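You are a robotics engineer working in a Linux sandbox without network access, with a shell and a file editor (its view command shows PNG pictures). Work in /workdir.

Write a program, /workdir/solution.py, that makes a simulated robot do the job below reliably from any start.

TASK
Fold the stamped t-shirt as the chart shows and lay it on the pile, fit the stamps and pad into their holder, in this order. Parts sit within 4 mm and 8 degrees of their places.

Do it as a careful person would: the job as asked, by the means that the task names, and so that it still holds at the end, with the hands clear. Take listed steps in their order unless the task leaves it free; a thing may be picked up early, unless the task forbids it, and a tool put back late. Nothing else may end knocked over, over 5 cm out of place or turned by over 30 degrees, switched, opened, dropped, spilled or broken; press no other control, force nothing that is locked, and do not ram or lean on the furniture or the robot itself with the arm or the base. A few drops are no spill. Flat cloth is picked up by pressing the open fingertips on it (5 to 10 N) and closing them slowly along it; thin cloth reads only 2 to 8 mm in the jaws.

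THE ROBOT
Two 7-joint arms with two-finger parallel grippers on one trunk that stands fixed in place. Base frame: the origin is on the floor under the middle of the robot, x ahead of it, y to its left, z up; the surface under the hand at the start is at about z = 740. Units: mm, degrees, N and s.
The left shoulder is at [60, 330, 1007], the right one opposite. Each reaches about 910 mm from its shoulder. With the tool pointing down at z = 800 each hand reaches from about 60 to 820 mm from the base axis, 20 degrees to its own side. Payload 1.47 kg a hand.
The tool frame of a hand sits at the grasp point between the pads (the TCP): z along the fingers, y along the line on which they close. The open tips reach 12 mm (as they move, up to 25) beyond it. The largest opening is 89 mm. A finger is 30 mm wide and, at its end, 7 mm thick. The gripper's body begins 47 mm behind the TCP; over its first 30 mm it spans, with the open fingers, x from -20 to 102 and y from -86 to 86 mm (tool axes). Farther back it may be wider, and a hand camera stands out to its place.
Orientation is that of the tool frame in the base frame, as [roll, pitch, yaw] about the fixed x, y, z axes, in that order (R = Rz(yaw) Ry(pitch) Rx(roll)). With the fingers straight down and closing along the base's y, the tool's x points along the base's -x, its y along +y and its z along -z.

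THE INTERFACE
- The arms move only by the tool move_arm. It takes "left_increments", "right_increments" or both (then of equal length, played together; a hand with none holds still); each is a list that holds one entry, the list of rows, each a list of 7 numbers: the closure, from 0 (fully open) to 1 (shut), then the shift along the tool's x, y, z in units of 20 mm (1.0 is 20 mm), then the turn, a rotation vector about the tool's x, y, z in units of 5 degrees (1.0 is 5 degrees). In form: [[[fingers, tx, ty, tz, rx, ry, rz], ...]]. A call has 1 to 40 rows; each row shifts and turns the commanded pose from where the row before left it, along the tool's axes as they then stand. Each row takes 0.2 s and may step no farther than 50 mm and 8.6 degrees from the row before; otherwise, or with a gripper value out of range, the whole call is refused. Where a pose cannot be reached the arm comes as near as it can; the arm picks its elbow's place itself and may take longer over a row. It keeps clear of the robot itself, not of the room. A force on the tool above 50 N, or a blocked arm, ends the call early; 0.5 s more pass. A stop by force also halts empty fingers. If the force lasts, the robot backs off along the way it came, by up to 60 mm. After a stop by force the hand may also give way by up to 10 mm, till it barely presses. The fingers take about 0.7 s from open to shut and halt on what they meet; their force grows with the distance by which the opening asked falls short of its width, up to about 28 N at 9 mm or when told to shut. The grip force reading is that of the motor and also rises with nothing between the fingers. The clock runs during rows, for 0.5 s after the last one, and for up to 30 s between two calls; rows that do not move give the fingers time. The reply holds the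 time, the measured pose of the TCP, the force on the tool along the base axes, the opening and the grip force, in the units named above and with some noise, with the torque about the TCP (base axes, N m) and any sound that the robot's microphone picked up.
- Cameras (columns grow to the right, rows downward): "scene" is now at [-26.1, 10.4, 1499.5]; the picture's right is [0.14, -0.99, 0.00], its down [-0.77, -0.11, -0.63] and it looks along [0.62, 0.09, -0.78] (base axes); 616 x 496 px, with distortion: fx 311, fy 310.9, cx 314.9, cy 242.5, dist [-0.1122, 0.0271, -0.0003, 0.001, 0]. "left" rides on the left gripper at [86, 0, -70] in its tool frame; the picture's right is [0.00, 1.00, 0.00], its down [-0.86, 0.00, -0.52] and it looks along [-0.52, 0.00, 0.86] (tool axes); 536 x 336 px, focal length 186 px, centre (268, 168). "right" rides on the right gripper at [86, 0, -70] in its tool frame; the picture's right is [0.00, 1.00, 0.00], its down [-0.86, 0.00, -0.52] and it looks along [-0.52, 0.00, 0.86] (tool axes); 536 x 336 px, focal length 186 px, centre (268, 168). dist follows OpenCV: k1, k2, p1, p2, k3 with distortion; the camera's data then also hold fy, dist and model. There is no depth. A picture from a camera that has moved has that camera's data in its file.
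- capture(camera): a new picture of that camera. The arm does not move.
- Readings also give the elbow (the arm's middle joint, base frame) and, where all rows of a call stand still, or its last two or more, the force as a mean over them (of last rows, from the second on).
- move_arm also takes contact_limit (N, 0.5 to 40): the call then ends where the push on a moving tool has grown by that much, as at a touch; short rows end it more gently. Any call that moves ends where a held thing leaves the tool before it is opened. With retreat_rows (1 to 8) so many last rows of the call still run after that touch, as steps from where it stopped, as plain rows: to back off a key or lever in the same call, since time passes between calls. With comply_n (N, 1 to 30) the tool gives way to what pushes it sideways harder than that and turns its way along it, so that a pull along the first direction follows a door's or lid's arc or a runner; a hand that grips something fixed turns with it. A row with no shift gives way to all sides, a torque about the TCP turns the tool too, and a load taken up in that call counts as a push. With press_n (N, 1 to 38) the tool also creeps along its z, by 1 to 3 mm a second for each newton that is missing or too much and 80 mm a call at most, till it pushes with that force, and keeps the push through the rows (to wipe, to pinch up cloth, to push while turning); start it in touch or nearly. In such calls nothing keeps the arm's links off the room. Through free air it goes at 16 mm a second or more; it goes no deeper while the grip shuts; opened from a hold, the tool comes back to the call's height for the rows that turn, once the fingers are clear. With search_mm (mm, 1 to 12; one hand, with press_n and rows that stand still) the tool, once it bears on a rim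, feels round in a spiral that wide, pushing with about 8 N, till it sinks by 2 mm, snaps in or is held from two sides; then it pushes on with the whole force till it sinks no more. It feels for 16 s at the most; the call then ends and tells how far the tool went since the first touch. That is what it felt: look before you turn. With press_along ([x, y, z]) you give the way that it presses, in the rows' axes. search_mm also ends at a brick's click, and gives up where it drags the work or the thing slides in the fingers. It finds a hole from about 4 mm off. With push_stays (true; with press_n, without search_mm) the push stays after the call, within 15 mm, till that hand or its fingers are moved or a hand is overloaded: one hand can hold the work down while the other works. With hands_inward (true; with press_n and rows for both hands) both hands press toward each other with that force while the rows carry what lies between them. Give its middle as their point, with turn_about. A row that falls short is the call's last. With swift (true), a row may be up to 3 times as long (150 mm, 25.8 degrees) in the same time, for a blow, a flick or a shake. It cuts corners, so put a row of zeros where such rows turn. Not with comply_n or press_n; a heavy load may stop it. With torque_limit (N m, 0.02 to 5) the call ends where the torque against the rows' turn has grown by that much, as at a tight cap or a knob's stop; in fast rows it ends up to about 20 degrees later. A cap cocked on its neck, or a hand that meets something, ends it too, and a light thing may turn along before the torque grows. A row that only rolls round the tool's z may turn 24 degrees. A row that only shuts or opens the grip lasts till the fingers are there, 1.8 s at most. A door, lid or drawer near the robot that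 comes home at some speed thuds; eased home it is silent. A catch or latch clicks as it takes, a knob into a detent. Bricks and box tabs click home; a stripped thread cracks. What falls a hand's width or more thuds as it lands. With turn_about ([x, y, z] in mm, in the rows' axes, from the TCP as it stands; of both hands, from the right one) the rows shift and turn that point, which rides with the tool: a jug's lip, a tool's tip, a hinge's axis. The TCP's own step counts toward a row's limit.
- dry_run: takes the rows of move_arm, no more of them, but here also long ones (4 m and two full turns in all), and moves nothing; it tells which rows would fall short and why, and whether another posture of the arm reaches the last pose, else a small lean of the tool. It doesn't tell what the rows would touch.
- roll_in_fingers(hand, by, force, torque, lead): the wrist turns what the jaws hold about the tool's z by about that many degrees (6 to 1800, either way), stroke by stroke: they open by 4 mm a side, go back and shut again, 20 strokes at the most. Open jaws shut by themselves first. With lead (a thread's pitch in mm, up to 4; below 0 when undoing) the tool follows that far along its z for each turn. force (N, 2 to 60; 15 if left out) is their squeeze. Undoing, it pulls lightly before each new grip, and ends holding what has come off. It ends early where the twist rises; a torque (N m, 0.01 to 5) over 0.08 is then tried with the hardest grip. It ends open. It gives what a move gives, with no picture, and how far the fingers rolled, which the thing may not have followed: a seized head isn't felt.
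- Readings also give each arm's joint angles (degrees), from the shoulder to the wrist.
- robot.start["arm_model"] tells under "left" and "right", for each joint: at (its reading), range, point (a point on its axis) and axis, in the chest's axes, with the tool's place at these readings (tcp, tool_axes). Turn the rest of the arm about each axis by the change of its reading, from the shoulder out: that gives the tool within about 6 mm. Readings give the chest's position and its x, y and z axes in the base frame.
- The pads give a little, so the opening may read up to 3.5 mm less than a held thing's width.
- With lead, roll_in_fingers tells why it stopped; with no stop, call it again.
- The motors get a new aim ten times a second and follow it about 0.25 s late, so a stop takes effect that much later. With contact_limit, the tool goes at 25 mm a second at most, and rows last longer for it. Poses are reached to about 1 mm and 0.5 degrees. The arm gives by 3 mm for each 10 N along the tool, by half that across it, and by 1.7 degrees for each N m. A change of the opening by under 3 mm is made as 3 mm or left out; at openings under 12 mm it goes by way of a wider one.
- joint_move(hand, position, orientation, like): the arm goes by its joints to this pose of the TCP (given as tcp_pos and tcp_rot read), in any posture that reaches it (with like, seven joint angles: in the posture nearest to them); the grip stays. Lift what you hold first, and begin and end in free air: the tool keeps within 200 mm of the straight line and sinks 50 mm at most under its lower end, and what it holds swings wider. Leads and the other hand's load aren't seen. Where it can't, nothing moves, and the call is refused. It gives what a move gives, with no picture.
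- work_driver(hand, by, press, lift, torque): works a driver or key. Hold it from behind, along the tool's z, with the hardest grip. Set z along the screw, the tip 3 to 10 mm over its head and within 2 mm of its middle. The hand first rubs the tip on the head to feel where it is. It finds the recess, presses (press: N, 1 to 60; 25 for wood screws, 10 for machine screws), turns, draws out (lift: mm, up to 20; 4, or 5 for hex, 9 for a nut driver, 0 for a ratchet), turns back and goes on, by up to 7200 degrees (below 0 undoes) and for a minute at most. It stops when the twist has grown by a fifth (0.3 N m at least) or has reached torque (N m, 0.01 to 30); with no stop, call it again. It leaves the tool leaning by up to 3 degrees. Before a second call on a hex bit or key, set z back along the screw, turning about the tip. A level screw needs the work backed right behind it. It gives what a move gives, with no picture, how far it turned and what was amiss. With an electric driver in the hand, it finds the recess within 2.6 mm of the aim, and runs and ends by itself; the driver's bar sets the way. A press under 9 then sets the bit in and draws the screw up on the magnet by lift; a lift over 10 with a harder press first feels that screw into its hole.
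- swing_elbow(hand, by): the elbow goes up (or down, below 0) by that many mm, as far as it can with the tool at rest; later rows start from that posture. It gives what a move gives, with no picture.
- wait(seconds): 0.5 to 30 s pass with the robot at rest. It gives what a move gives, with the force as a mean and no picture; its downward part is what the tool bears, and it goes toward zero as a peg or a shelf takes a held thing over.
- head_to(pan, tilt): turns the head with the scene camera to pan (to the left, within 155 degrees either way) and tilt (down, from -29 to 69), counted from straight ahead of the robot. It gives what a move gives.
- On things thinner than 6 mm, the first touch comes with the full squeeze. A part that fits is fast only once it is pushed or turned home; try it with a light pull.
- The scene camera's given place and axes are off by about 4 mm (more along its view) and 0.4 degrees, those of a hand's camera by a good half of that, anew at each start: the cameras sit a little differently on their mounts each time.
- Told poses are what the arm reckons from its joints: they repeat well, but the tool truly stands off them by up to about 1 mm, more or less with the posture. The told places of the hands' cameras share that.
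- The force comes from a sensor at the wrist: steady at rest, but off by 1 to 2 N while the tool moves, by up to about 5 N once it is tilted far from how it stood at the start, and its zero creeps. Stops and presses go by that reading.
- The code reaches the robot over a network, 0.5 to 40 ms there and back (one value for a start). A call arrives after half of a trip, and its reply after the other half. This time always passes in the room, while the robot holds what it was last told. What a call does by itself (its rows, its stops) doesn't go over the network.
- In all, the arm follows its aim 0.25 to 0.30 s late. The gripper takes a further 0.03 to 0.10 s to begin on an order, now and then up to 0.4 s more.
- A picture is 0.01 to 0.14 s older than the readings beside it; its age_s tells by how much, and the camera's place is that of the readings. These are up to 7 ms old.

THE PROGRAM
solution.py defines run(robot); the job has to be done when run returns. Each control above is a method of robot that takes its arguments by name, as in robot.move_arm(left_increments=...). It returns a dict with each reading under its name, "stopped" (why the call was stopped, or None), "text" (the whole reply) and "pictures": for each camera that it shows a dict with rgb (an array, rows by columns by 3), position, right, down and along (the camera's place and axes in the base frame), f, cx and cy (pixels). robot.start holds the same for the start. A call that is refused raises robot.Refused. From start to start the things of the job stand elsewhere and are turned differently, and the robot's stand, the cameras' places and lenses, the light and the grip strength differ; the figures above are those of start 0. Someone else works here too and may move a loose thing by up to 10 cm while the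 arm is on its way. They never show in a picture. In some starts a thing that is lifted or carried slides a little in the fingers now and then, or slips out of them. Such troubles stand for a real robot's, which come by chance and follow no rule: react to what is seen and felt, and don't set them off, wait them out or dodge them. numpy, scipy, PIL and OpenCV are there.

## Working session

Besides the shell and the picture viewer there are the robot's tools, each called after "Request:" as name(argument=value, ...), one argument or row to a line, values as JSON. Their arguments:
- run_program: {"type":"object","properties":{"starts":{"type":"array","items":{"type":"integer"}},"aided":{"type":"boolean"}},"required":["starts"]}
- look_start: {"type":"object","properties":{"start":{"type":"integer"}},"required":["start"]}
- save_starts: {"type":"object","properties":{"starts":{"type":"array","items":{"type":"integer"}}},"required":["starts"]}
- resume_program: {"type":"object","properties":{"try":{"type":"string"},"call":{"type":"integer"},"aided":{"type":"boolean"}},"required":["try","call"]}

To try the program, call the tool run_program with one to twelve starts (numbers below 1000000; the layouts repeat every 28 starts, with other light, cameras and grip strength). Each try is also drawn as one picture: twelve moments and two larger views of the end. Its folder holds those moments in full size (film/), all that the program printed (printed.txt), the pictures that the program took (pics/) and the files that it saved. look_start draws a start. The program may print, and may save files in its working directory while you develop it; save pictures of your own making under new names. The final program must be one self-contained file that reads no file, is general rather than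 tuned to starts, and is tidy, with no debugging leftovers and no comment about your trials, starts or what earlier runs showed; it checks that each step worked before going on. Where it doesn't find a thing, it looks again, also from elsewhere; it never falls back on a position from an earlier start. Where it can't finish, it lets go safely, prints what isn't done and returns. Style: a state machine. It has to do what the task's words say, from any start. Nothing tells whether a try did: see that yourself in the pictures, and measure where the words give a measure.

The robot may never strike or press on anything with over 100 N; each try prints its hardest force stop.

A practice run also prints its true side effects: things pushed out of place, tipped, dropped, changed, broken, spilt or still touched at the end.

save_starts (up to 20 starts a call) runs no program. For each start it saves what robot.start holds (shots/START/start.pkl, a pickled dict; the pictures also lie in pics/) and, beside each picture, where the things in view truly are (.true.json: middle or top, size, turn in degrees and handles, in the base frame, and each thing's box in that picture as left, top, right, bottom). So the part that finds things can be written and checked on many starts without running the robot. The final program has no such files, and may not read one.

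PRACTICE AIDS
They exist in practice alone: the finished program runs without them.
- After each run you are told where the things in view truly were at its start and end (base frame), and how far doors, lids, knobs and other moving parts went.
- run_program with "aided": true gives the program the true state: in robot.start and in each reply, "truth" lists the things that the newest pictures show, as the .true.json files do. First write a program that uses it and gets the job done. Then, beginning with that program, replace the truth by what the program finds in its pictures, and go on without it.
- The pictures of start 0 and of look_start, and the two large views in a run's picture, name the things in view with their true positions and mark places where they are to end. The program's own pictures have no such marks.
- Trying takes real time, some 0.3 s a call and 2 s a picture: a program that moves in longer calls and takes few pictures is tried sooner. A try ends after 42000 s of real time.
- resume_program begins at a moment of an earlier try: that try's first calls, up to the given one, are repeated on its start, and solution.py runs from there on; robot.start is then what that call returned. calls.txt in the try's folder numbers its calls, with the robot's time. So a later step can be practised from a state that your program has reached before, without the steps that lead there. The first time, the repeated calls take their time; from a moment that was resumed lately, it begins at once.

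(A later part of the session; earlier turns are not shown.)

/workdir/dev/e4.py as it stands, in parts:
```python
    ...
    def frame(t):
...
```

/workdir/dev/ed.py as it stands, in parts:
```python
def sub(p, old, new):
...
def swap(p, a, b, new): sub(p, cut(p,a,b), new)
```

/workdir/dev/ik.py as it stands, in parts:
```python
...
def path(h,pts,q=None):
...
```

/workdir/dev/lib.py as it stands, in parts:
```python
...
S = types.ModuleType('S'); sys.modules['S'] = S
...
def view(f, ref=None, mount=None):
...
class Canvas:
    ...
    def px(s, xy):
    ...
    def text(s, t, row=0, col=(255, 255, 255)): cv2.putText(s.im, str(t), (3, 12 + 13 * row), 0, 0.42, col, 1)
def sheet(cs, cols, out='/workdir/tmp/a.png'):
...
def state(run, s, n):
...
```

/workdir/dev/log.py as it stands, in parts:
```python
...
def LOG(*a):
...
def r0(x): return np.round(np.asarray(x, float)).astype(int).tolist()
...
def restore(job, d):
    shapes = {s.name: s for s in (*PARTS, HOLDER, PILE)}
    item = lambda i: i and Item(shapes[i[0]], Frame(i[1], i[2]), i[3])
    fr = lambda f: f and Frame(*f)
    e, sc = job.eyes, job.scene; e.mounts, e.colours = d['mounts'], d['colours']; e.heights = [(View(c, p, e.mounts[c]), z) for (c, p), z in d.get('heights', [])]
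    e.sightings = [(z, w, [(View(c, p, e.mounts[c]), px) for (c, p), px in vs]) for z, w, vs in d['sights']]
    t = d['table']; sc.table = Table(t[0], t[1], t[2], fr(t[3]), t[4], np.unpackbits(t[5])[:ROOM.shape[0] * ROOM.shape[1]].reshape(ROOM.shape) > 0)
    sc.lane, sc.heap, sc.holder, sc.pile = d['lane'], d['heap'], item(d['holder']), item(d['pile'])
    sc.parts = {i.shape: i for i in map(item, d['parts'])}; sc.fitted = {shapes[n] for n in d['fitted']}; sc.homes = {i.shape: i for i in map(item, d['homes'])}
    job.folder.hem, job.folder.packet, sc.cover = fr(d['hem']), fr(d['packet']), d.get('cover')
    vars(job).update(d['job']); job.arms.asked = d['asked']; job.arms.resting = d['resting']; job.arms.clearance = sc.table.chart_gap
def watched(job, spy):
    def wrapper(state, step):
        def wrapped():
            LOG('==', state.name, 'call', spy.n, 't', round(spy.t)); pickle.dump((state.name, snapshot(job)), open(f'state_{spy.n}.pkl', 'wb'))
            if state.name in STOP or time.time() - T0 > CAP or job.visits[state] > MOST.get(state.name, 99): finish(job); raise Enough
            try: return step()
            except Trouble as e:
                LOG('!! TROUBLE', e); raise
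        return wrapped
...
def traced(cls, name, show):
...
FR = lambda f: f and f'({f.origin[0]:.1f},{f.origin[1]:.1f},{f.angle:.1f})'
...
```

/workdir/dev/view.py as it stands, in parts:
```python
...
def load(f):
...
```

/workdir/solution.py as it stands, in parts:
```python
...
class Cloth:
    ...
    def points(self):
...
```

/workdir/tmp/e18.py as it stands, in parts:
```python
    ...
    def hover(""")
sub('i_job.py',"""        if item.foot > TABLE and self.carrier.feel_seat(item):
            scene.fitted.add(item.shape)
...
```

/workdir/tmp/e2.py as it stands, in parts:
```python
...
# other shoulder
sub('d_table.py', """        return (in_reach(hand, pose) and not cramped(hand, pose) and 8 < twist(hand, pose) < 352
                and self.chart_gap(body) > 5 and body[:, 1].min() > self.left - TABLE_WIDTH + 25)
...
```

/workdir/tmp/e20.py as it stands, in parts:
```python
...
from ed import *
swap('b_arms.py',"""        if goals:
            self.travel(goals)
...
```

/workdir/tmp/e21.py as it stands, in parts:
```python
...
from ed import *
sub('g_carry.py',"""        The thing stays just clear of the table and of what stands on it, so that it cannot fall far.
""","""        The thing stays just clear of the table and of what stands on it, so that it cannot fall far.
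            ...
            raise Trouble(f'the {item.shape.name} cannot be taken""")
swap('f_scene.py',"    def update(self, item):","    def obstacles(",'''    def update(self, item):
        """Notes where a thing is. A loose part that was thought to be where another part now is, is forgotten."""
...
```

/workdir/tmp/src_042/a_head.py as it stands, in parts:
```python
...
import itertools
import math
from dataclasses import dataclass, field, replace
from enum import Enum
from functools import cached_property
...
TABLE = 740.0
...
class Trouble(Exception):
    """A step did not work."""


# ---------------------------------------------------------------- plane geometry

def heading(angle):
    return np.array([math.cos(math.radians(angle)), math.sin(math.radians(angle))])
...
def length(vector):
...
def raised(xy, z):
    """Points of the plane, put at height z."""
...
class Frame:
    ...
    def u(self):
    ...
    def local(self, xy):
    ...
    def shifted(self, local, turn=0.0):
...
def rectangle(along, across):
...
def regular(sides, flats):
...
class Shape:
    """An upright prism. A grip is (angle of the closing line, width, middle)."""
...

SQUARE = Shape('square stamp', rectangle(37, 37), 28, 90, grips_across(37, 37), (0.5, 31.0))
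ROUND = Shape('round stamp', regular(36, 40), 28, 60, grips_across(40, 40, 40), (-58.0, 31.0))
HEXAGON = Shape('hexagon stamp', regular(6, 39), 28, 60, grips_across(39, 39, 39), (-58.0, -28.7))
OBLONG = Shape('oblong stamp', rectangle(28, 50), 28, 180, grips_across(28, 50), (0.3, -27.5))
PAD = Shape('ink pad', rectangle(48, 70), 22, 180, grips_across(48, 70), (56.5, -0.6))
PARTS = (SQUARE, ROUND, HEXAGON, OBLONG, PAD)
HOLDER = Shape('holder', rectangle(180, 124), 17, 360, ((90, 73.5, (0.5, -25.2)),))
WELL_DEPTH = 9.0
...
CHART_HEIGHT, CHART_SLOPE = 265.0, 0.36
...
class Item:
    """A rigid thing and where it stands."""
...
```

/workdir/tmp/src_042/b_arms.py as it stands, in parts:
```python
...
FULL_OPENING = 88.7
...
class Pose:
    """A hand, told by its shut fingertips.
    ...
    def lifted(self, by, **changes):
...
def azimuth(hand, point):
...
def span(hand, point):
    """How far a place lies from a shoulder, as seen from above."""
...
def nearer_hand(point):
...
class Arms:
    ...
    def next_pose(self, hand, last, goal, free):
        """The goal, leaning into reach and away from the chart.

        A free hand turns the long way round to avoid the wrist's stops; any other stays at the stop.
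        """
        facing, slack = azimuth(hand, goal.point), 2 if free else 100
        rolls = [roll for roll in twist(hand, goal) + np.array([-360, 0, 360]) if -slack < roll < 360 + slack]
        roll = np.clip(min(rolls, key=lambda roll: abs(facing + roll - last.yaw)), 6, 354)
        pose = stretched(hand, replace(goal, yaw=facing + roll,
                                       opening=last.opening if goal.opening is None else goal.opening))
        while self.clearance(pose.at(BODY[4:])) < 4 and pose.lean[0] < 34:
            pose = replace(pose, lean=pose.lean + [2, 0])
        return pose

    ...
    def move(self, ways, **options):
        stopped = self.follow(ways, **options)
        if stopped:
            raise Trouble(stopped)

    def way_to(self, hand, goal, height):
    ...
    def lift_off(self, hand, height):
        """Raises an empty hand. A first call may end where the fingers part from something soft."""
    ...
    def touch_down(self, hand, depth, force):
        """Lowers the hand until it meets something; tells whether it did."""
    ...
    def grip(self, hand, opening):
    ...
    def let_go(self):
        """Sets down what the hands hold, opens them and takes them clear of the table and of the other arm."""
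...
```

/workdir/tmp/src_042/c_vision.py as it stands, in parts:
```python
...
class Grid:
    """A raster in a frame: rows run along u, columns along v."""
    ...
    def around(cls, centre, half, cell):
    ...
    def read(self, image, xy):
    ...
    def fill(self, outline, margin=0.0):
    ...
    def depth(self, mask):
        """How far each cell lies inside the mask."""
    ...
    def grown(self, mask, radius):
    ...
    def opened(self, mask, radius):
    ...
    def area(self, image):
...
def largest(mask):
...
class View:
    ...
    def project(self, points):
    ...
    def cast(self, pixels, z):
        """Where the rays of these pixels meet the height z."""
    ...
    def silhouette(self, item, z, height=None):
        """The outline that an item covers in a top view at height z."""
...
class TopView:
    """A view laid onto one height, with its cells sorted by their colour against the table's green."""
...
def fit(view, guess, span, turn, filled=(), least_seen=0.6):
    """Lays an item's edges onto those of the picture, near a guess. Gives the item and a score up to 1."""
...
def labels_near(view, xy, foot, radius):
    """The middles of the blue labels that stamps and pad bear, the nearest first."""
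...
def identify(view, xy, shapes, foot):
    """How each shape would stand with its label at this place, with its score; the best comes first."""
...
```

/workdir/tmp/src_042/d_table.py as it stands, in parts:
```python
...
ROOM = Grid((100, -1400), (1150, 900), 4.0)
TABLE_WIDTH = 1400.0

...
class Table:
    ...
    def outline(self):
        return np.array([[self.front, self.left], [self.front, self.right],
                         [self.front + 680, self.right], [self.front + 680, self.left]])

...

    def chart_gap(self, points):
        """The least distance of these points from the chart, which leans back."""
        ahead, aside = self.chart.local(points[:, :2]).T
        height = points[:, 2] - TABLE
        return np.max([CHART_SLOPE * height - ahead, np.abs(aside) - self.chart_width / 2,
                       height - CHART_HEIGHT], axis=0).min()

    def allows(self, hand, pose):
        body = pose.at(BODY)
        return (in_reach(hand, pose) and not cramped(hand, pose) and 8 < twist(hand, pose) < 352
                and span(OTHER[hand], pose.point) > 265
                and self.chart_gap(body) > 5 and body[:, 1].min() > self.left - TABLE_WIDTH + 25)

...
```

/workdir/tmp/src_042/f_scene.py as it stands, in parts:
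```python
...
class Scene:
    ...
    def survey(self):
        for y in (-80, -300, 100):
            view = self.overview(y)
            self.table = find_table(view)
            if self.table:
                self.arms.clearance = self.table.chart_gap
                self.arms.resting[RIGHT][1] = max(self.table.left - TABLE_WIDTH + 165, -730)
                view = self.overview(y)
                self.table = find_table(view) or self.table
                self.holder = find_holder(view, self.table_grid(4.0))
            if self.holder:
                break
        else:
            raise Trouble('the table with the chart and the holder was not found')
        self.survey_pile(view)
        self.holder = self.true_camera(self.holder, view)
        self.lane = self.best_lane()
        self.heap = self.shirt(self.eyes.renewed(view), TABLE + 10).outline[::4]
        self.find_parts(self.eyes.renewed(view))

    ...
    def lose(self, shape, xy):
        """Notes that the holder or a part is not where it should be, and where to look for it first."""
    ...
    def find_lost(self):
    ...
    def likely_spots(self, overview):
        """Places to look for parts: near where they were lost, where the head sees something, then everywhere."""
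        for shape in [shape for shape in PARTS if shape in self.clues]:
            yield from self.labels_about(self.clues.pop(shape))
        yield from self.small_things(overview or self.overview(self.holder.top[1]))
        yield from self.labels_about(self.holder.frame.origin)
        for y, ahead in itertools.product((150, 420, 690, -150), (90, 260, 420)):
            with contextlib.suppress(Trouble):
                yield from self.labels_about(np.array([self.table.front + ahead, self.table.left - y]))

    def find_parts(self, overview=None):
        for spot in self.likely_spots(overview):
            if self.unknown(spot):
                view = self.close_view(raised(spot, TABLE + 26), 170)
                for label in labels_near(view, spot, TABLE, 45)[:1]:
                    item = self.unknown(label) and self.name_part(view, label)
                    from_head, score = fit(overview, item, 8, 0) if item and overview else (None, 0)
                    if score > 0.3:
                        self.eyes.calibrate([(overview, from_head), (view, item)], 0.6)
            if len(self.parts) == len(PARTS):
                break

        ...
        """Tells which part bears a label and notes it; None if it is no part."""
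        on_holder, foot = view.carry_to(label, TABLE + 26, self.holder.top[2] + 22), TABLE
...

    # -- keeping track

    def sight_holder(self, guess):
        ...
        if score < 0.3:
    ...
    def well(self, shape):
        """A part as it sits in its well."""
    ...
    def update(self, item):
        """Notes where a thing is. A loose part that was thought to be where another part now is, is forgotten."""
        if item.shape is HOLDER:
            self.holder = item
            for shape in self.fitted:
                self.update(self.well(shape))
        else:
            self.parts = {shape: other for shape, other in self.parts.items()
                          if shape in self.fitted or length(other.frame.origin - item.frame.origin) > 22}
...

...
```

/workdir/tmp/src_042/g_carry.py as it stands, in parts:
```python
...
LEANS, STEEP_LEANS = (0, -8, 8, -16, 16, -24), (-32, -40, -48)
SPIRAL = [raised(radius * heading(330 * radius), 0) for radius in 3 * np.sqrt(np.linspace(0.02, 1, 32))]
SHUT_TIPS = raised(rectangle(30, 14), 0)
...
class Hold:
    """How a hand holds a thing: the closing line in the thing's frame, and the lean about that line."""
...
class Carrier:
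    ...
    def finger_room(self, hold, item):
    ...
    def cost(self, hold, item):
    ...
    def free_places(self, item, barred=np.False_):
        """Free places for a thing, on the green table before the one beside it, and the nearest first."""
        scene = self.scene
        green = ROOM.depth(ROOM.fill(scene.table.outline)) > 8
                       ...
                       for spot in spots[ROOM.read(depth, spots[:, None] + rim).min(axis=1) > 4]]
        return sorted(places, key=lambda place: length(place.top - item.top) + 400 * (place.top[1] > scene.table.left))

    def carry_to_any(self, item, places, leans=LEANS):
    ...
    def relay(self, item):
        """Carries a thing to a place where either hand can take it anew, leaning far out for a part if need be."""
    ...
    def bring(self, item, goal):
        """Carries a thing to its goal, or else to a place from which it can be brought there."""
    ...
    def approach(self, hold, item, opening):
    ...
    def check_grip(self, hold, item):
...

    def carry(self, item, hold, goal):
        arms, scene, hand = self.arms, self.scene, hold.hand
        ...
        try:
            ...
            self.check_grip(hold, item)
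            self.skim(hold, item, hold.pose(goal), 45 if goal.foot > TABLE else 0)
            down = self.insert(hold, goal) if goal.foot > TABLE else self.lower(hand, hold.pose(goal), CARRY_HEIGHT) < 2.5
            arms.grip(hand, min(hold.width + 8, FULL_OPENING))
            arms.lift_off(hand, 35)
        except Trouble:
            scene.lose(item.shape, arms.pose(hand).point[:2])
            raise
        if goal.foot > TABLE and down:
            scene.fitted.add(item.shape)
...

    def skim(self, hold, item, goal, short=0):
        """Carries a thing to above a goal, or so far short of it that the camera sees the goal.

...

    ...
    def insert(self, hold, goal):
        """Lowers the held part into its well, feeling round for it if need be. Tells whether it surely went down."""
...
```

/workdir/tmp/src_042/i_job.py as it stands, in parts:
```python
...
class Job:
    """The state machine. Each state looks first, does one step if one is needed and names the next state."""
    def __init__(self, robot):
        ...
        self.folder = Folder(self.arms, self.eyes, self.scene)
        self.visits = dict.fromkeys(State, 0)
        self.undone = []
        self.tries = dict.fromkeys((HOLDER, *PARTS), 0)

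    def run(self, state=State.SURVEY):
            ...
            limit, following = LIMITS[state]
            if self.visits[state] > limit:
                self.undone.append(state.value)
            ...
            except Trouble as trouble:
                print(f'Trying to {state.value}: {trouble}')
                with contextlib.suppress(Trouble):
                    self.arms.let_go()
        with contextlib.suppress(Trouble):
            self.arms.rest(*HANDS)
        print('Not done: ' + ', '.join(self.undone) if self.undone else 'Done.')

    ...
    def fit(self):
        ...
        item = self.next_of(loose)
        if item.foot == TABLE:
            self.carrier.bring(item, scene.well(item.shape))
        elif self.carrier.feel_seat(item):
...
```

```bash
cd /workdir && cat > tmp/t53.py <<'E'
import sys,glob; sys.path.insert(0,'/workdir/dev')
from lib import *
r,s,x,y=sys.argv[1],sys.argv[2],float(sys.argv[3]),float(sys.argv[4]); first=int(sys.argv[5]); xy=np.array([x,y]); cs=[]; seen=[]
for f in sorted(glob.glob(f'/workdir/runs/{r}_start{s}/pics/*t.png')):
    if int(f.split('/')[-1][:3])<first: continue
    p=json.load(open(f[:-4]+'.json')); pos=np.array(p['position'])
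    if np.linalg.norm(pos-[x,y,765])>300 or any(np.linalg.norm(pos-q)<25 for q in seen): continue
    v=view(f); px=v.project(np.array([x,y,765.]))
    if not(25<px[0]<510 and 20<px[1]<175): continue
    seen.append(pos); g=S.Grid.around(xy,55,1.0); c=Canvas(v,g,768,2); c.text(f.split('/')[-1][:7]+str((pos-[x,y,765]).round().astype(int))); t=S.TopView(v,g,768)
    m=Canvas(v,g,768,2); m.im=cv2.applyColorMap(cv2.resize(np.uint8(np.clip((t.red+t.blue)/1.3,0,1)*255)[::-1,::-1],(220,220),interpolation=0),cv2.COLORMAP_JET); cs+=[c,m]
sheet(cs[:48],8)
E
python tmp/t53.py 042 610 399 338 100; cp tmp/a.png tmp/b.png; grep -n "name_part.*oblong" runs/040_start598/log.txt | tail -3;  grep -n "STOP.*limit at" runs/040_start598/log.txt | cut -c1-150; ls runs/040_start598/pics | tail -1
```

```text
20:  .. name_part oblong(509.6,44.8,-67.8)
480:  .. name_part oblong(662.7,51.7,-0.5)
340:252 skim<insert<carry<bring 4 t503 R5273 l[658, 74, 810] j[38, -33, -36] o28.0 F[0, 0, 2] STOP stopped in row 4 (left hand): the force on the tool
570_scene.png
```

View /workdir/tmp/b.png

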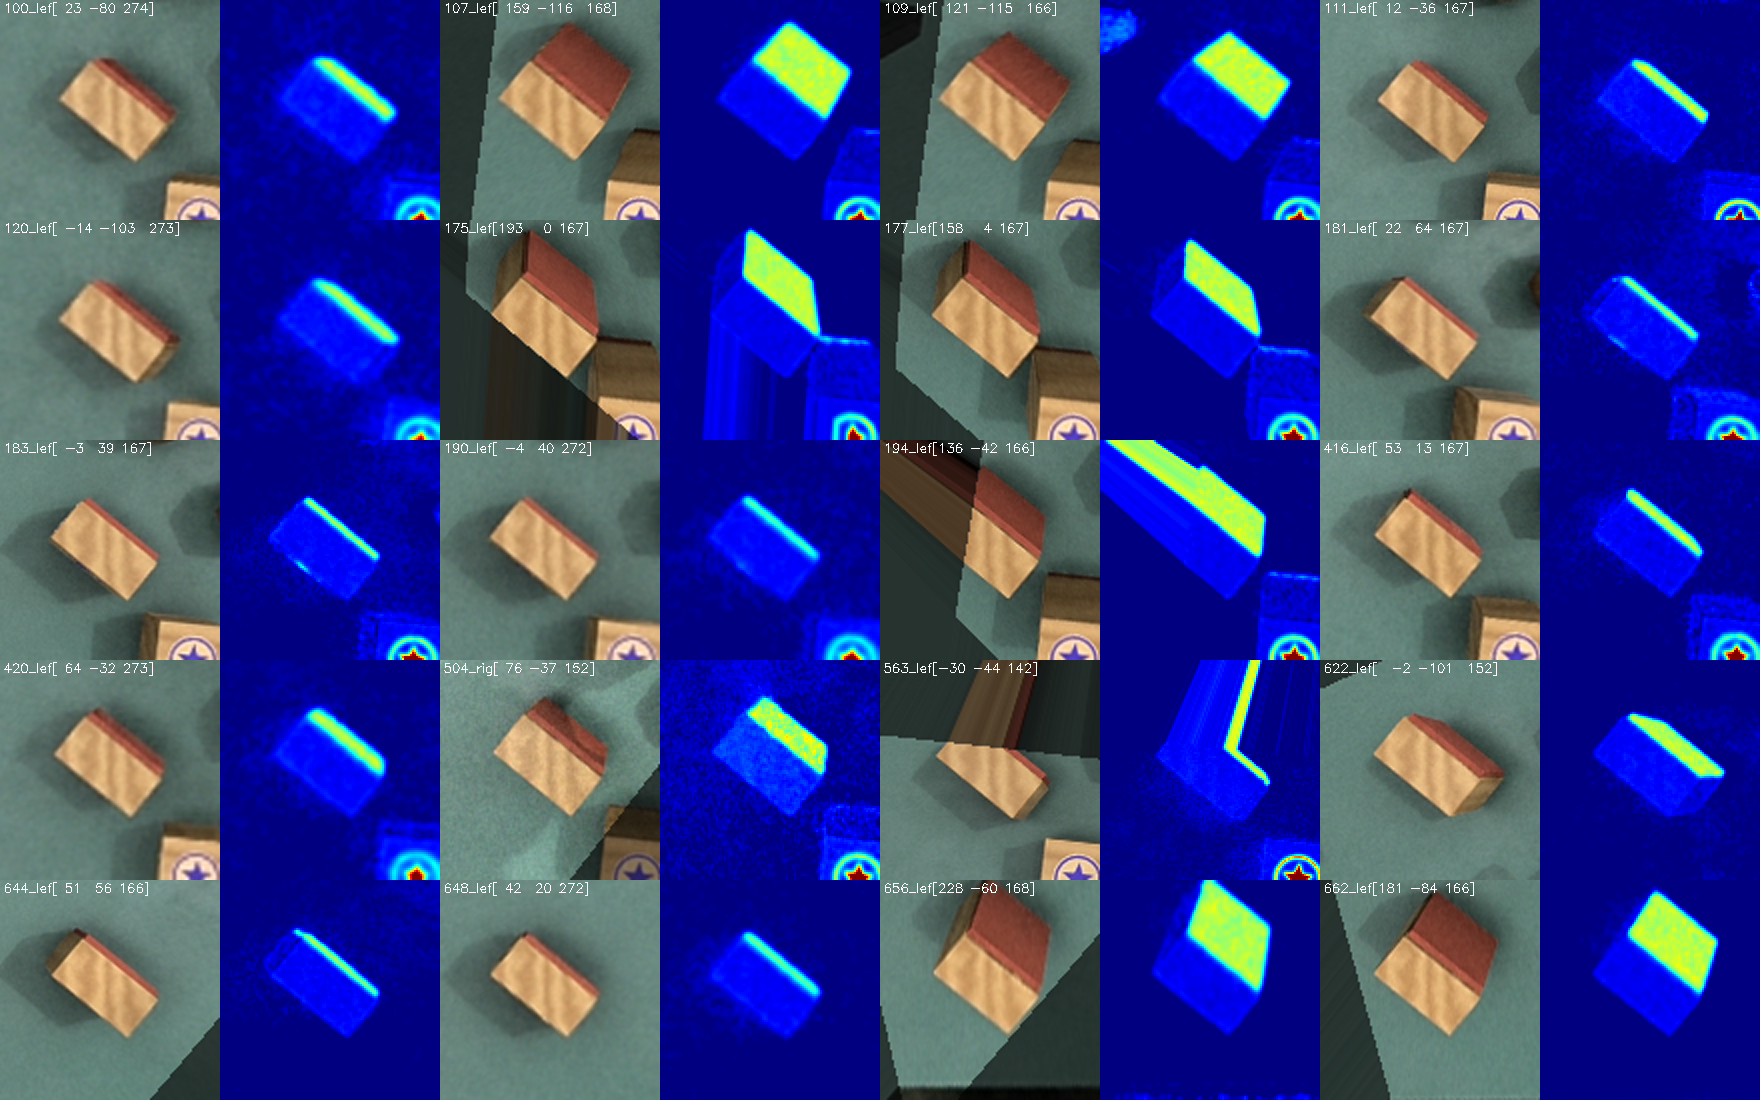

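```bash
cd /workdir && cat > tmp/t54.py <<'E'
import sys,glob; sys.path.insert(0,'/workdir/dev')
from lib import *
for f,xy in (('042_start610/pics/111_left',(399,338)),('042_start610/pics/107_left',(399,338)),('042_start610/pics/504_right',(399,338)),('042_start610/pics/183_left',(399,338))):
    v=view(f'/workdir/runs/{f}.png'); g=S.Grid.around(np.array(xy,float),35,1.0); t=S.TopView(v,g,768); b=g.opened(t.red>0.33,4)
    print(f,np.percentile(t.red[b],[5,25,50,75,85,90,95,99]).round(2),np.percentile(t.blue[b],[5,50,95]).round(2))
# upright stamps in many cameras
for s in range(600,612):
    for f in sorted(glob.glob(f'/workdir/runs/042_start{s}/pics/0[23]*t.png'))[2:5]:
        v=view(f); xy=v.cast(np.array([268.,115]),766); g=S.Grid.around(xy,35,1.0); t=S.TopView(v,g,768); b=g.opened(t.red>0.33,4)&(t.light>0.22)
        if b.sum()>500: print(s,f[-13:-4],b.sum(),np.percentile(t.red[b],[5,50,90,99]).round(2),np.percentile(t.blue[b],[5,50]).round(2),((t.red>0.85)&(t.blue<0)&b).sum(),((t.red+0.5*t.blue>0.68)&(t.blue<-0.1)&b).sum())
E
python tmp/t54.py
```

```text
042_start610/pics/111_left [0.4  0.45 0.48 0.5  0.64 0.79 0.85 0.88] [-0.35 -0.29 -0.08]
042_start610/pics/107_left [0.41 0.46 0.51 0.88 0.89 0.9  0.91 0.92] [-0.35 -0.25 -0.14]
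042_start610/pics/504_right [0.41 0.46 0.48 0.74 0.84 0.86 0.88 0.92] [-0.3  -0.23 -0.09]
042_start610/pics/183_left [0.4  0.44 0.46 0.49 0.5  0.59 0.75 0.82] [-0.32 -0.29 -0.07]
600 /027_left 1297 [0.35 0.43 0.47 0.51] [-0.35 -0.25] 0 0
600 /029_left 1444 [0.35 0.43 0.48 0.52] [-0.36 -0.27] 0 0
600 /032_left 1248 [0.35 0.42 0.46 0.5 ] [-0.34 -0.24] 0 0
601 /028_left 1449 [0.36 0.42 0.47 0.49] [-0.33 -0.24] 0 0
601 /033_left 1329 [0.36 0.43 0.47 0.5 ] [-0.31 -0.21] 0 0
603 /027_left 1447 [0.39 0.45 0.49 0.51] [-0.32 -0.22] 0 0
603 /032_left 1390 [0.38 0.45 0.48 0.5 ] [-0.29 -0.21] 0 0
604 /027_left 1281 [0.38 0.44 0.48 0.51] [-0.34 -0.23] 0 0
604 /032_left 1565 [0.37 0.44 0.49 0.5 ] [-0.34 -0.25] 0 0
605 /030_left 1285 [0.36 0.42 0.47 0.49] [-0.31 -0.21] 0 0
605 /033_left 1326 [0.36 0.42 0.46 0.49] [-0.3  -0.21] 0 0
606 /031_left 1353 [0.35 0.42 0.46 0.49] [-0.31 -0.22] 0 0
607 /027_left 1418 [0.37 0.44 0.49 0.51] [-0.35 -0.24] 0 0
608 /029_left 1334 [0.37 0.43 0.48 0.51] [-0.32 -0.23] 0 0
609 /027_left 1459 [0.37 0.44 0.47 0.5 ] [-0.31 -0.22] 0 0
610 030_right 1390 [0.39 0.45 0.49 0.52] [-0.29 -0.2 ] 0 0
610 /034_left 1421 [0.37 0.44 0.49 0.5 ] [-0.34 -0.24] 0 0
611 /026_left 1459 [0.36 0.43 0.48 0.51] [-0.36 -0.25] 0 0
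611 /029_left 1482 [0.36 0.44 0.49 0.51] [-0.38 -0.26] 0 0
```

```bash
cd /workdir && cat dev/ed.py && cat > tmp/e22.py <<'E'
import sys; sys.path.insert(0,'/workdir/dev')
from ed import *
# shapes
sub('a_head.py', '''SQUARE = Shape(''', '''def on_side(stamp, width, height):
    """A stamp as it lies on its side, with its label toward u."""
    return Shape('fallen ' + stamp.name, rectangle(stamp.height, width), height,
                 90 if width == stamp.height else 180, ((90, width, (4, 0)),))


SQUARE = Shape(''')
sub('a_head.py', '''PARTS = (SQUARE, ROUND, HEXAGON, OBLONG, PAD)
''', '''STAMPS = (SQUARE, ROUND, HEXAGON, OBLONG)
PARTS = (*STAMPS, PAD)
ON_SIDE = {on_side(stamp, width, height): stamp for stamp, width, height in (
    (SQUARE, 37, 37), (ROUND, 40, 30), (HEXAGON, 45, 30), (OBLONG, 50, 28), (OBLONG, 28, 50))}
UPTURNED = {replace(stamp, name='upturned ' + stamp.name): stamp for stamp in STAMPS}
FALLEN = {**ON_SIDE, **UPTURNED}
''')
sub('a_head.py', 'import math\n', 'import math\nfrom collections import Counter\n')
sub('a_head.py', '''    """A step did not work."""
''', '''    """A step did not work."""


class Knock(Trouble):
    """A hand ran into something."""
''')
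sub('b_arms.py', '''            raise Trouble(stopped)
''', '''            raise (Knock if 'passed its limit' in stopped else Trouble)(stopped)
''')
sub('b_arms.py', 'leaning into reach and away from the chart.', 'leaning into reach and away from the chart and the wall.')
# wall
sub('d_table.py', 'TABLE_WIDTH = 1400.0', 'TABLE_WIDTH, TABLE_DEPTH = 1400.0, 680.0')
sub('d_table.py', '[self.front + 680, self.right], [self.front + 680, self.left]', '[self.front + TABLE_DEPTH, self.right], [self.front + TABLE_DEPTH, self.left]')
swap('d_table.py', '    def chart_gap', '    def allows', '''    def clearance(self, points):
        """The least distance of these points from the chart, which leans back, and from the wall behind it."""
        ahead, aside = self.chart.local(points[:, :2]).T
        height = points[:, 2] - TABLE
        gaps = np.max([CHART_SLOPE * height - ahead, np.abs(aside) - self.chart_width / 2, height - CHART_HEIGHT], axis=0)
        return min(gaps.min(), self.front + TABLE_DEPTH - points[:, 0].max())

''')
sub('d_table.py', 'self.chart_gap(body)', 'self.clearance(body)')
sub('f_scene.py', 'self.table.chart_gap', 'self.table.clearance')
# vision
open('/workdir/src/c_vision.py','w').write(open('/workdir/src/c_vision.py').read()) if False else None
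s=open('/workdir/src/c_vision.py').read().rstrip('\n')+'''


def find_fallen(view, xy, shapes, known):
    """A stamp about this place that shows its red rubber, on top or at one side; or None."""
    grid = Grid.around(xy, 75, 1.0)
    top = TopView(view, grid, TABLE + 30)
    wood = top.seen & (top.red > 0.3) & (top.light > 0.15)
    for item in known:
        wood &= ~grid.fill(view.silhouette(item, top.z), 4)
    body = largest(grid.grown(grid.depth(wood) > 7, 9) & wood)
    rubber = body & (top.red > 0.62) & (top.blue < 0.05)
    if not 600 < grid.area(body) < 3200 or grid.area(rubber) < 40:
        return None
    kinds = UPTURNED if grid.area(rubber) > 0.55 * grid.area(body) else ON_SIDE
    fits = identify(view, grid.xy[body].mean(axis=0), [shape for shape in shapes if shape in kinds], TABLE)
    if not fits or fits[0][1] < 0.3:
        return None
    item = fits[0][0]
    frames = [item.frame.shifted((0, 0), turn) for turn in range(0, 360, item.shape.period)]
    return replace(item, frame=min(frames, key=lambda frame: np.median(frame.local(grid.xy[rubber])[:, 0])))


'''
open('/workdir/src/c_vision.py','w').write(s)
# scene
sub('f_scene.py', 'for shape in [shape for shape in PARTS if shape in self.clues]:', 'for shape in [shape for shape in self.clues if shape is not HOLDER]:')
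sub('f_scene.py', '''                for label in labels_near(view, spot, TABLE, 45)[:1]:
''', '''                for label in () if self.name_fallen(view, spot) else labels_near(view, spot, TABLE, 45)[:1]:
''')
sub('f_scene.py', '''    # -- keeping track
''', '''    def name_fallen(self, view, xy):
        """Notes a missing stamp that lies about here with its rubber showing; None if there is none."""
        shapes = [shape for shape, stamp in FALLEN.items() if stamp not in self.parts]
        item = find_fallen(view, xy, shapes, [self.holder, *self.parts.values()])
        return item and self.update(item)

    # -- keeping track
''')
# carrying
sub('g_carry.py', '''SPIRAL =''', '''TIPPING_LEANS, TIPPED_LEAN = (20, 10, 0, -8), -64
TIPPING_ROOM = Shape('room for a leaning hand', regular(12, 170), 0, 360)
SPIRAL =''')
swap('g_carry.py', '        """Free places for a thing', '        scene = self.scene', '''        """Free places for a thing: near ones in easy reach first, and those on the table beside the green one last."""
''')
sub('g_carry.py', '''        return sorted(places, key=lambda place: length(place.top - item.top) + 400 * (place.top[1] > scene.table.left))
''', '''        return sorted(places, key=lambda place: length(place.top - item.top) + 500 * (place.top[1] > scene.table.left)
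                      + 2 * max(span(nearer_hand(place.top), place.top) - 640, 0))
''')
sub('g_carry.py', '''        if item.shape is HOLDER:
            seen, score = fit(view, item, 14, 5)
            if score > 0.3:
                return scene.update(seen)
        for label in labels_near(view, item.frame.origin, item.foot, 20)[:1] if item.shape is not HOLDER else ():
''', '''        if item.shape not in PARTS:
            seen, score = fit(view, item, 14, 5)
            if score > (0.3 if item.shape is HOLDER else 0.25):
                return scene.update(seen)
        for label in labels_near(view, item.frame.origin, item.foot, 20)[:1] if item.shape in PARTS else ():
''')
swap('g_carry.py', '    def carry(self', '            self.skim(hold, item, hold.pose(goal), 45', '''    @contextlib.contextmanager
    def holding(self, hold, item):
        """Finds a thing anew and grips it. If anything fails after that, the thing counts as lost near the hand."""
        arms, scene, hand = self.arms, self.scene, hold.hand
        spare = np.clip(self.finger_room(hold, item), 3.5, 6.5 if item.shape is HOLDER else 9)
        opening = min(hold.width + 2 * spare, FULL_OPENING)
        item = self.approach(hold, item, opening)
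        if item.shape is HOLDER:
            scene.homes.setdefault(HOLDER, item)
        try:
            pose = hold.pose(item, opening)
            arms.move({hand: [pose.lifted(45), pose.lifted(22), pose.lifted(22)]})
            arms.move({hand: [pose]}, contact_limit=8)
            arms.grip(hand, 0)
            self.check_grip(hold, item)
            yield item
        except Trouble:
            scene.lose(item.shape, arms.pose(hand).point[:2])
            raise

    def carry(self, item, hold, goal):
        arms, scene, hand = self.arms, self.scene, hold.hand
        with self.holding(hold, item) as item:
''')
sub('g_carry.py', '''            arms.lift_off(hand, 35)
        except Trouble:
            scene.lose(item.shape, arms.pose(hand).point[:2])
            raise
''', '''            arms.lift_off(hand, 35)
''')
sub('g_carry.py', '''    def skim(self''', '''    def tip_up(self, item):
        """Turns a fallen stamp by about a quarter turn, so that the side toward the hand's camera comes up."""
        flips = (0, 180) if item.shape in UPTURNED else (180,)
        holds = [Hold(hand, closing + flip, width, middle, lean) for lean, hand, (closing, width, middle), flip
                 in itertools.product(TIPPING_LEANS, HANDS, item.shape.grips, flips)]
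        hold = min(holds, key=lambda hold: self.cost(hold, item) - hold.lean - hold.width)
        tipped = self.cost(hold, item) < math.inf and self.tipping_pose(hold.hand, item)
        if not tipped:
            return self.relay(item)
        arms, hand = self.arms, hold.hand
        with self.holding(hold, item) as item:
            self.skim(hold, item, tipped)
            arms.move({hand: [arms.pose(hand).lifted(15), tipped]})
            arms.touch_down(hand, 42, 3)
            arms.move({hand: [replace(arms.pose(hand), opening=FULL_OPENING)] * 4})
            arms.lift_off(hand, 70)
        return self.scene.lose(item.shape, tipped.point[:2])

    def tipping_pose(self, hand, item):
        """A pose over a free place, with the hand leaning far out from its shoulder and its camera on top; or None."""
        for place in self.free_places(Item(TIPPING_ROOM, item.frame)):
            yaw = azimuth(hand, place.top) + 180
            pose = Pose(raised(place.frame.origin - 45 * heading(yaw), TABLE + 45), yaw, TIPPED_LEAN * heading(yaw))
            if 520 < span(hand, pose.point) < 620 and self.scene.table.allows(hand, pose):
                return pose
        return None

    def skim(self''')
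# job
sub('i_job.py', 'self.tries = dict.fromkeys((HOLDER, *PARTS), 0)', 'self.tries = Counter()')
sub('i_job.py', 'self.visits = dict.fromkeys(State, 0)', 'self.visits, self.knocks = Counter(), Counter()')
sub('i_job.py', 'if self.visits[state] > limit:', 'if self.visits[state] > limit or self.knocks[state] > 2:')
sub('i_job.py', '''                print(f'Trying to {state.value}: {trouble}')
''', '''                print(f'Trying to {state.value}: {trouble}')
                self.knocks[state] += isinstance(trouble, Knock)
''')
sub('i_job.py', '''        print('Not done: ''', '''        self.undone += [f'fit the {shape.name}' for shape in PARTS if shape not in self.scene.fitted]
        print('Not done: ''')
sub('i_job.py', '''        if item.foot == TABLE:
''', '''        if item.shape in FALLEN:
            self.carrier.tip_up(item)
        elif item.foot == TABLE:
''')
E
python tmp/e22.py && sed -i 's/sc.table.chart_gap/sc.table.clearance/' dev/log.py && sed -i 's/shapes = {s.name: s for s in (\*PARTS, HOLDER, PILE)}/shapes = {s.name: s for s in (*PARTS, *FALLEN, HOLDER, PILE)}/' dev/log.py && grep -n "chart_gap" src/*.py dev/*.py; ./build.sh; awk 'length>125' solution.py | head; python tmp/t52.py | head -5| cut -c1-150
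```

```text
def sub(p, old, new):
    p='/workdir/src/'+p; s=open(p).read(); assert s.count(old)==1,(p,old,s.count(old)); open(p,'w').write(s.replace(old,new))
def cut(p, a, b):
    s=open('/workdir/src/'+p).read(); i=s.index(a); return s[i:s.index(b,i+1)] if b else s[i:]
def swap(p, a, b, new): sub(p, cut(p,a,b), new)
src/g_pile.py:100:        gaps = [table.chart_gap(raised(frame.at(edge_samples(PILE.outline, 40)[0]), TABLE)) for frame in frames]
2234 solution.py
        radius, angle = np.dot([1 - share, share], [(span(hand, end.point), azimuth(hand, end.point)) for end in (last, goal)])
    scores = np.array([fit(view, Item(item.shape, frame, item.foot + lift), 1.5, 0)[1] for frame, lift in zip(frames, lifts)])
        if not self.carry_to_any(item, places) and (item.shape is HOLDER or not self.carry_to_any(item, places, STEEP_LEANS)):
                poses = [on_corner(squarely(RIGHT, Pose(point, yaw, opening=FULL_OPENING))) for point, yaw in zip(points, yaws)]
        held = self.pinch({hand: Pinch(self.hem_pinch(cloth, SIDE[hand]), hem.angle + ACROSS[hand], -hem.u) for hand in HANDS})
lane 14.685414746199172 200.0 556.0
[644. 376.] 0 245 586 (Hold(hand='left', closing=90, width=73.5, middle=(0.5, -25.2), lean=0), 180)
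[676. 376.] 0 259 618 (Hold(hand='left', closing=90, width=73.5, middle=(0.5, -25.2), lean=0), 180)
[660. 392.] 0 266 603 (Hold(hand='left', closing=90, width=73.5, middle=(0.5, -25.2), lean=0), 180)
[628. 408.] 90 270 573 (Hold(hand='left', closing=90, width=73.5, middle=(0.5, -25.2), lean=0), 270)
```

```bash
cd /workdir && sed -i 's/table.chart_gap(/table.clearance(/' src/g_pile.py && sed -n 94,104p src/g_pile.py && cat > dev/x7.py <<'E'

MOST = {'FIT': 22}; STOP = ('FEEL',)
traced(Scene, 'name_fallen', lambda r, *a: r and (r.shape.name, r.shape.height, FR(r.frame)))
traced(Carrier, 'tipping_pose', lambda r, *a: r and r0(r.point))
_identify = identify
def identify(view, xy, shapes, foot):
    r = _identify(view, xy, shapes, foot)
    if any(s in FALLEN for s in shapes): LOG('  .. identify', [(i.shape.name, round(sc, 2)) for i, sc in r])
    return r
_survey = Job.survey
def survey(self):
    _survey(self); sc = self.scene; odd = int(sc.table.left) // 4 % 2
    for k, stamp in enumerate(sorted(STAMPS, key=lambda s: s.name)):
        if k // 2 != odd: continue
        try:
            LOG('## knock over', stamp.name); self.carrier.tip_up(sc.parts[stamp]); sc.find_lost()
            for shape in [s for s in sc.parts if s in ON_SIDE and ON_SIDE[s] is stamp and (k + int(sc.table.front) // 4) % 2]:
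                LOG('## upturn', stamp.name); item = sc.parts[shape]
                self.carrier.tip_up(replace(item, frame=item.frame.shifted((0, 0), 180))); sc.find_lost()
            if any(s in FALLEN for s in sc.parts):
                for _ in range(3):
                    for shape in [s for s in sc.parts if s in FALLEN]:
                        LOG('## right', shape.name); self.carrier.tip_up(sc.parts[shape]); sc.find_lost()
                LOG('## now', [s.name for s in sc.parts])
                if stamp in sc.parts: self.carrier.bring(sc.parts[stamp], sc.well(stamp))
        except Trouble as e:
            LOG('!! TROUBLE', e); self.arms.let_go(); sc.find_lost()
    raise Enough
Job.survey = survey
E
./build.sh "dev/log.py dev/x7.py"
```

```text
                return pusher
        return None

    def stays_clear(self, frames, doubt):
        """Whether the pile stays well on the table, off the chart and off what was set aside."""
        table = self.scene.table
        gaps = [table.clearance(raised(frame.at(edge_samples(PILE.outline, 40)[0]), TABLE)) for frame in frames]
        return (min(gaps) >= min(gaps[0], 22 + doubt) and frames[-1].origin[1] < self.scene.lane + 50 - doubt
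                and all(frame.origin[0] > table.front + 60 + doubt for frame in frames[1:]))

    @staticmethod
2372 solution.py
```

Request:
run_program(
  starts=[610,608,605,603],
)

```text
start 610: the program ran to its end; ended at 319 s after 171 calls; force stops 0; side effects: none; picture: runs/043_start610/film.png
truly, at the start (base frame, mm): stamped t-shirt middle [561.0, -195.0, 766.0], its own corners (two of the hem, then the upper outer ends) [[578.0, -204.0, 741.0], [549.0, -143.0, 741.0], [531.0, -105.0, 745.0], [620.0, -275.0, 741.0]], the middle of its top edge [571.0, -81.0, 741.0], 24% lying open; stamp holder middle [717.0, 33.0, 748.0], turned 161.0 degrees; round fabric stamp middle [480.0, 302.0, 754.0], turned -178.0 degrees; square fabric stamp middle [342.0, 295.0, 754.0], turned -96.0 degrees; hexagon fabric stamp middle [398.0, -70.0, 754.0], turned 174.0 degrees; oblong fabric stamp middle [387.0, 169.0, 754.0], turned -22.0 degrees; fabric ink pad middle [552.0, 169.0, 751.0], turned 174.0 degrees
truly, at the end (base frame, mm): stamped t-shirt middle [561.0, -195.0, 766.0], its own corners (two of the hem, then the upper outer ends) [[578.0, -204.0, 741.0], [549.0, -143.0, 741.0], [531.0, -105.0, 745.0], [620.0, -275.0, 741.0]], the middle of its top edge [571.0, -81.0, 741.0], 24% lying open; stamp holder middle [717.0, 33.0, 748.0], turned 161.0 degrees; round fabric stamp middle [480.0, 302.0, 754.0], turned -178.0 degrees; square fabric stamp middle [342.0, 295.0, 754.0], turned -96.0 degrees; hexagon fabric stamp middle [782.0, 41.0, 762.0], turned 162.0 degrees; oblong fabric stamp middle [493.0, 70.0, 754.0], turned -29.0 degrees; fabric ink pad middle [552.0, 169.0, 751.0], turned 174.0 degrees; folded t-shirt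 middle [502.0, -542.0, 771.0], turned -80.0 degrees; folded t-shirt middle [513.0, -531.0, 750.0], turned -83.0 degrees

start 608: the program ran to its end; ended at 371 s after 202 calls; force stops 0; side effects: none; picture: runs/043_start608/film.png
truly, at the start (base frame, mm): stamped t-shirt middle [512.0, -183.0, 766.0], its own corners (two of the hem, then the upper outer ends) [[531.0, -187.0, 741.0], [489.0, -135.0, 741.0], [462.0, -103.0, 745.0], [588.0, -245.0, 741.0]], the middle of its top edge [495.0, -69.0, 741.0], 24% lying open; stamp holder middle [549.0, 150.0, 748.0], turned 174.0 degrees; round fabric stamp middle [354.0, 64.0, 754.0], turned 166.0 degrees; square fabric stamp middle [332.0, 286.0, 754.0], turned -122.0 degrees; hexagon fabric stamp middle [426.0, 35.0, 754.0], turned -4.0 degrees; oblong fabric stamp middle [402.0, 228.0, 754.0], turned 87.0 degrees; fabric ink pad middle [489.0, 338.0, 751.0], turned -164.0 degrees; folded t-shirt middle [380.0, -403.0, 771.0], turned -64.0 degrees
truly, at the end (base frame, mm): stamped t-shirt middle [512.0, -183.0, 766.0], its own corners (two of the hem, then the upper outer ends) [[531.0, -187.0, 741.0], [489.0, -135.0, 741.0], [462.0, -103.0, 745.0], [588.0, -245.0, 741.0]], the middle of its top edge [495.0, -69.0, 741.0], 24% lying open; stamp holder middle [549.0, 150.0, 748.0], turned 174.0 degrees; round fabric stamp middle [604.0, 113.0, 762.0], turned 96.0 degrees; square fabric stamp middle [674.0, 395.0, 758.0], turned -82.0 degrees; hexagon fabric stamp middle [426.0, 35.0, 754.0], turned -4.0 degrees; oblong fabric stamp middle [402.0, 228.0, 754.0], turned 87.0 degrees; fabric ink pad middle [489.0, 338.0, 751.0], turned -164.0 degrees; folded t-shirt middle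 [380.0, -403.0, 771.0], turned -64.0 degrees; folded t-shirt middle [387.0, -398.0, 750.0], turned -66.0 degrees

start 605: the program ran to its end; ended at 253 s after 140 calls; force stops 0; side effects: none; picture: runs/043_start605/film.png
truly, at the start (base frame, mm): stamped t-shirt middle [549.0, -266.0, 766.0], its own corners (two of the hem, then the upper outer ends) [[567.0, -273.0, 741.0], [533.0, -215.0, 741.0], [512.0, -179.0, 745.0], [615.0, -340.0, 741.0]], the middle of its top edge [550.0, -151.0, 741.0], 24% lying open; stamp holder middle [714.0, 112.0, 748.0], turned 96.0 degrees; round fabric stamp middle [484.0, 47.0, 754.0], turned -83.0 degrees; square fabric stamp middle [557.0, 299.0, 754.0], turned -14.0 degrees; hexagon fabric stamp middle [397.0, 142.0, 754.0], turned 128.0 degrees; oblong fabric stamp middle [517.0, 173.0, 754.0], turned 151.0 degrees; fabric ink pad middle [554.0, -39.0, 751.0], turned -94.0 degrees
truly, at the end (base frame, mm): stamped t-shirt middle [549.0, -266.0, 766.0], its own corners (two of the hem, then the upper outer ends) [[567.0, -273.0, 741.0], [533.0, -215.0, 741.0], [512.0, -179.0, 745.0], [615.0, -340.0, 741.0]], the middle of its top edge [550.0, -151.0, 741.0], 24% lying open; stamp holder middle [714.0, 112.0, 748.0], turned 96.0 degrees; round fabric stamp middle [484.0, 47.0, 754.0], turned -83.0 degrees; square fabric stamp middle [557.0, 299.0, 754.0], turned -14.0 degrees; hexagon fabric stamp middle [504.0, 603.0, 760.0], turned -48.0 degrees; oblong fabric stamp middle [520.0, 535.0, 754.0], turned 32.0 degrees; fabric ink pad middle [554.0, -39.0, 751.0], turned -94.0 degrees; side bar middle [723.0, 675.0, 752.0], turned 0.0 degrees; bar tray middle [688.0, 750.0, 745.0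], turned -90.0 degrees; long bar middle [753.0, 795.0, 752.0], turned -90.0 degrees; long bar middle [698.0, 795.0, 752.0], turned -90.0 degrees

start 603: the program ran to its end; ended at 412 s after 194 calls; force stops 0; side effects: none; picture: runs/043_start603/film.png
truly, at the start (base frame, mm): stamped t-shirt middle [455.0, -224.0, 766.0], its own corners (two of the hem, then the upper outer ends) [[473.0, -232.0, 741.0], [442.0, -173.0, 741.0], [422.0, -136.0, 745.0], [518.0, -301.0, 741.0]], the middle of its top edge [461.0, -109.0, 741.0], 24% lying open; stamp holder middle [508.0, 53.0, 748.0], turned -16.0 degrees; round fabric stamp middle [310.0, 80.0, 754.0], turned 119.0 degrees; square fabric stamp middle [345.0, 240.0, 754.0], turned -44.0 degrees; hexagon fabric stamp middle [278.0, 359.0, 754.0], turned -166.0 degrees; oblong fabric stamp middle [323.0, 169.0, 754.0], turned 54.0 degrees; fabric ink pad middle [413.0, 335.0, 751.0], turned 18.0 degrees; folding chart middle [753.0, -125.0, 873.0], turned -92.0 degrees
truly, at the end (base frame, mm): stamped t-shirt middle [455.0, -224.0, 766.0], its own corners (two of the hem, then the upper outer ends) [[473.0, -232.0, 741.0], [442.0, -173.0, 741.0], [422.0, -136.0, 745.0], [518.0, -301.0, 741.0]], the middle of its top edge [461.0, -109.0, 741.0], 24% lying open; stamp holder middle [508.0, 50.0, 748.0], turned -16.0 degrees; round fabric stamp middle [310.0, 80.0, 754.0], turned 119.0 degrees; square fabric stamp middle [345.0, 240.0, 754.0], turned -44.0 degrees; hexagon fabric stamp middle [443.0, 39.0, 762.0], turned -136.0 degrees; oblong fabric stamp middle [501.0, 25.0, 762.0], turned 164.0 degrees; fabric ink pad middle [413.0, 335.0, 751.0], turned 18.0 degrees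; folding chart middle [753.0, -125.0, 873.0], turned -92.0 degrees
```

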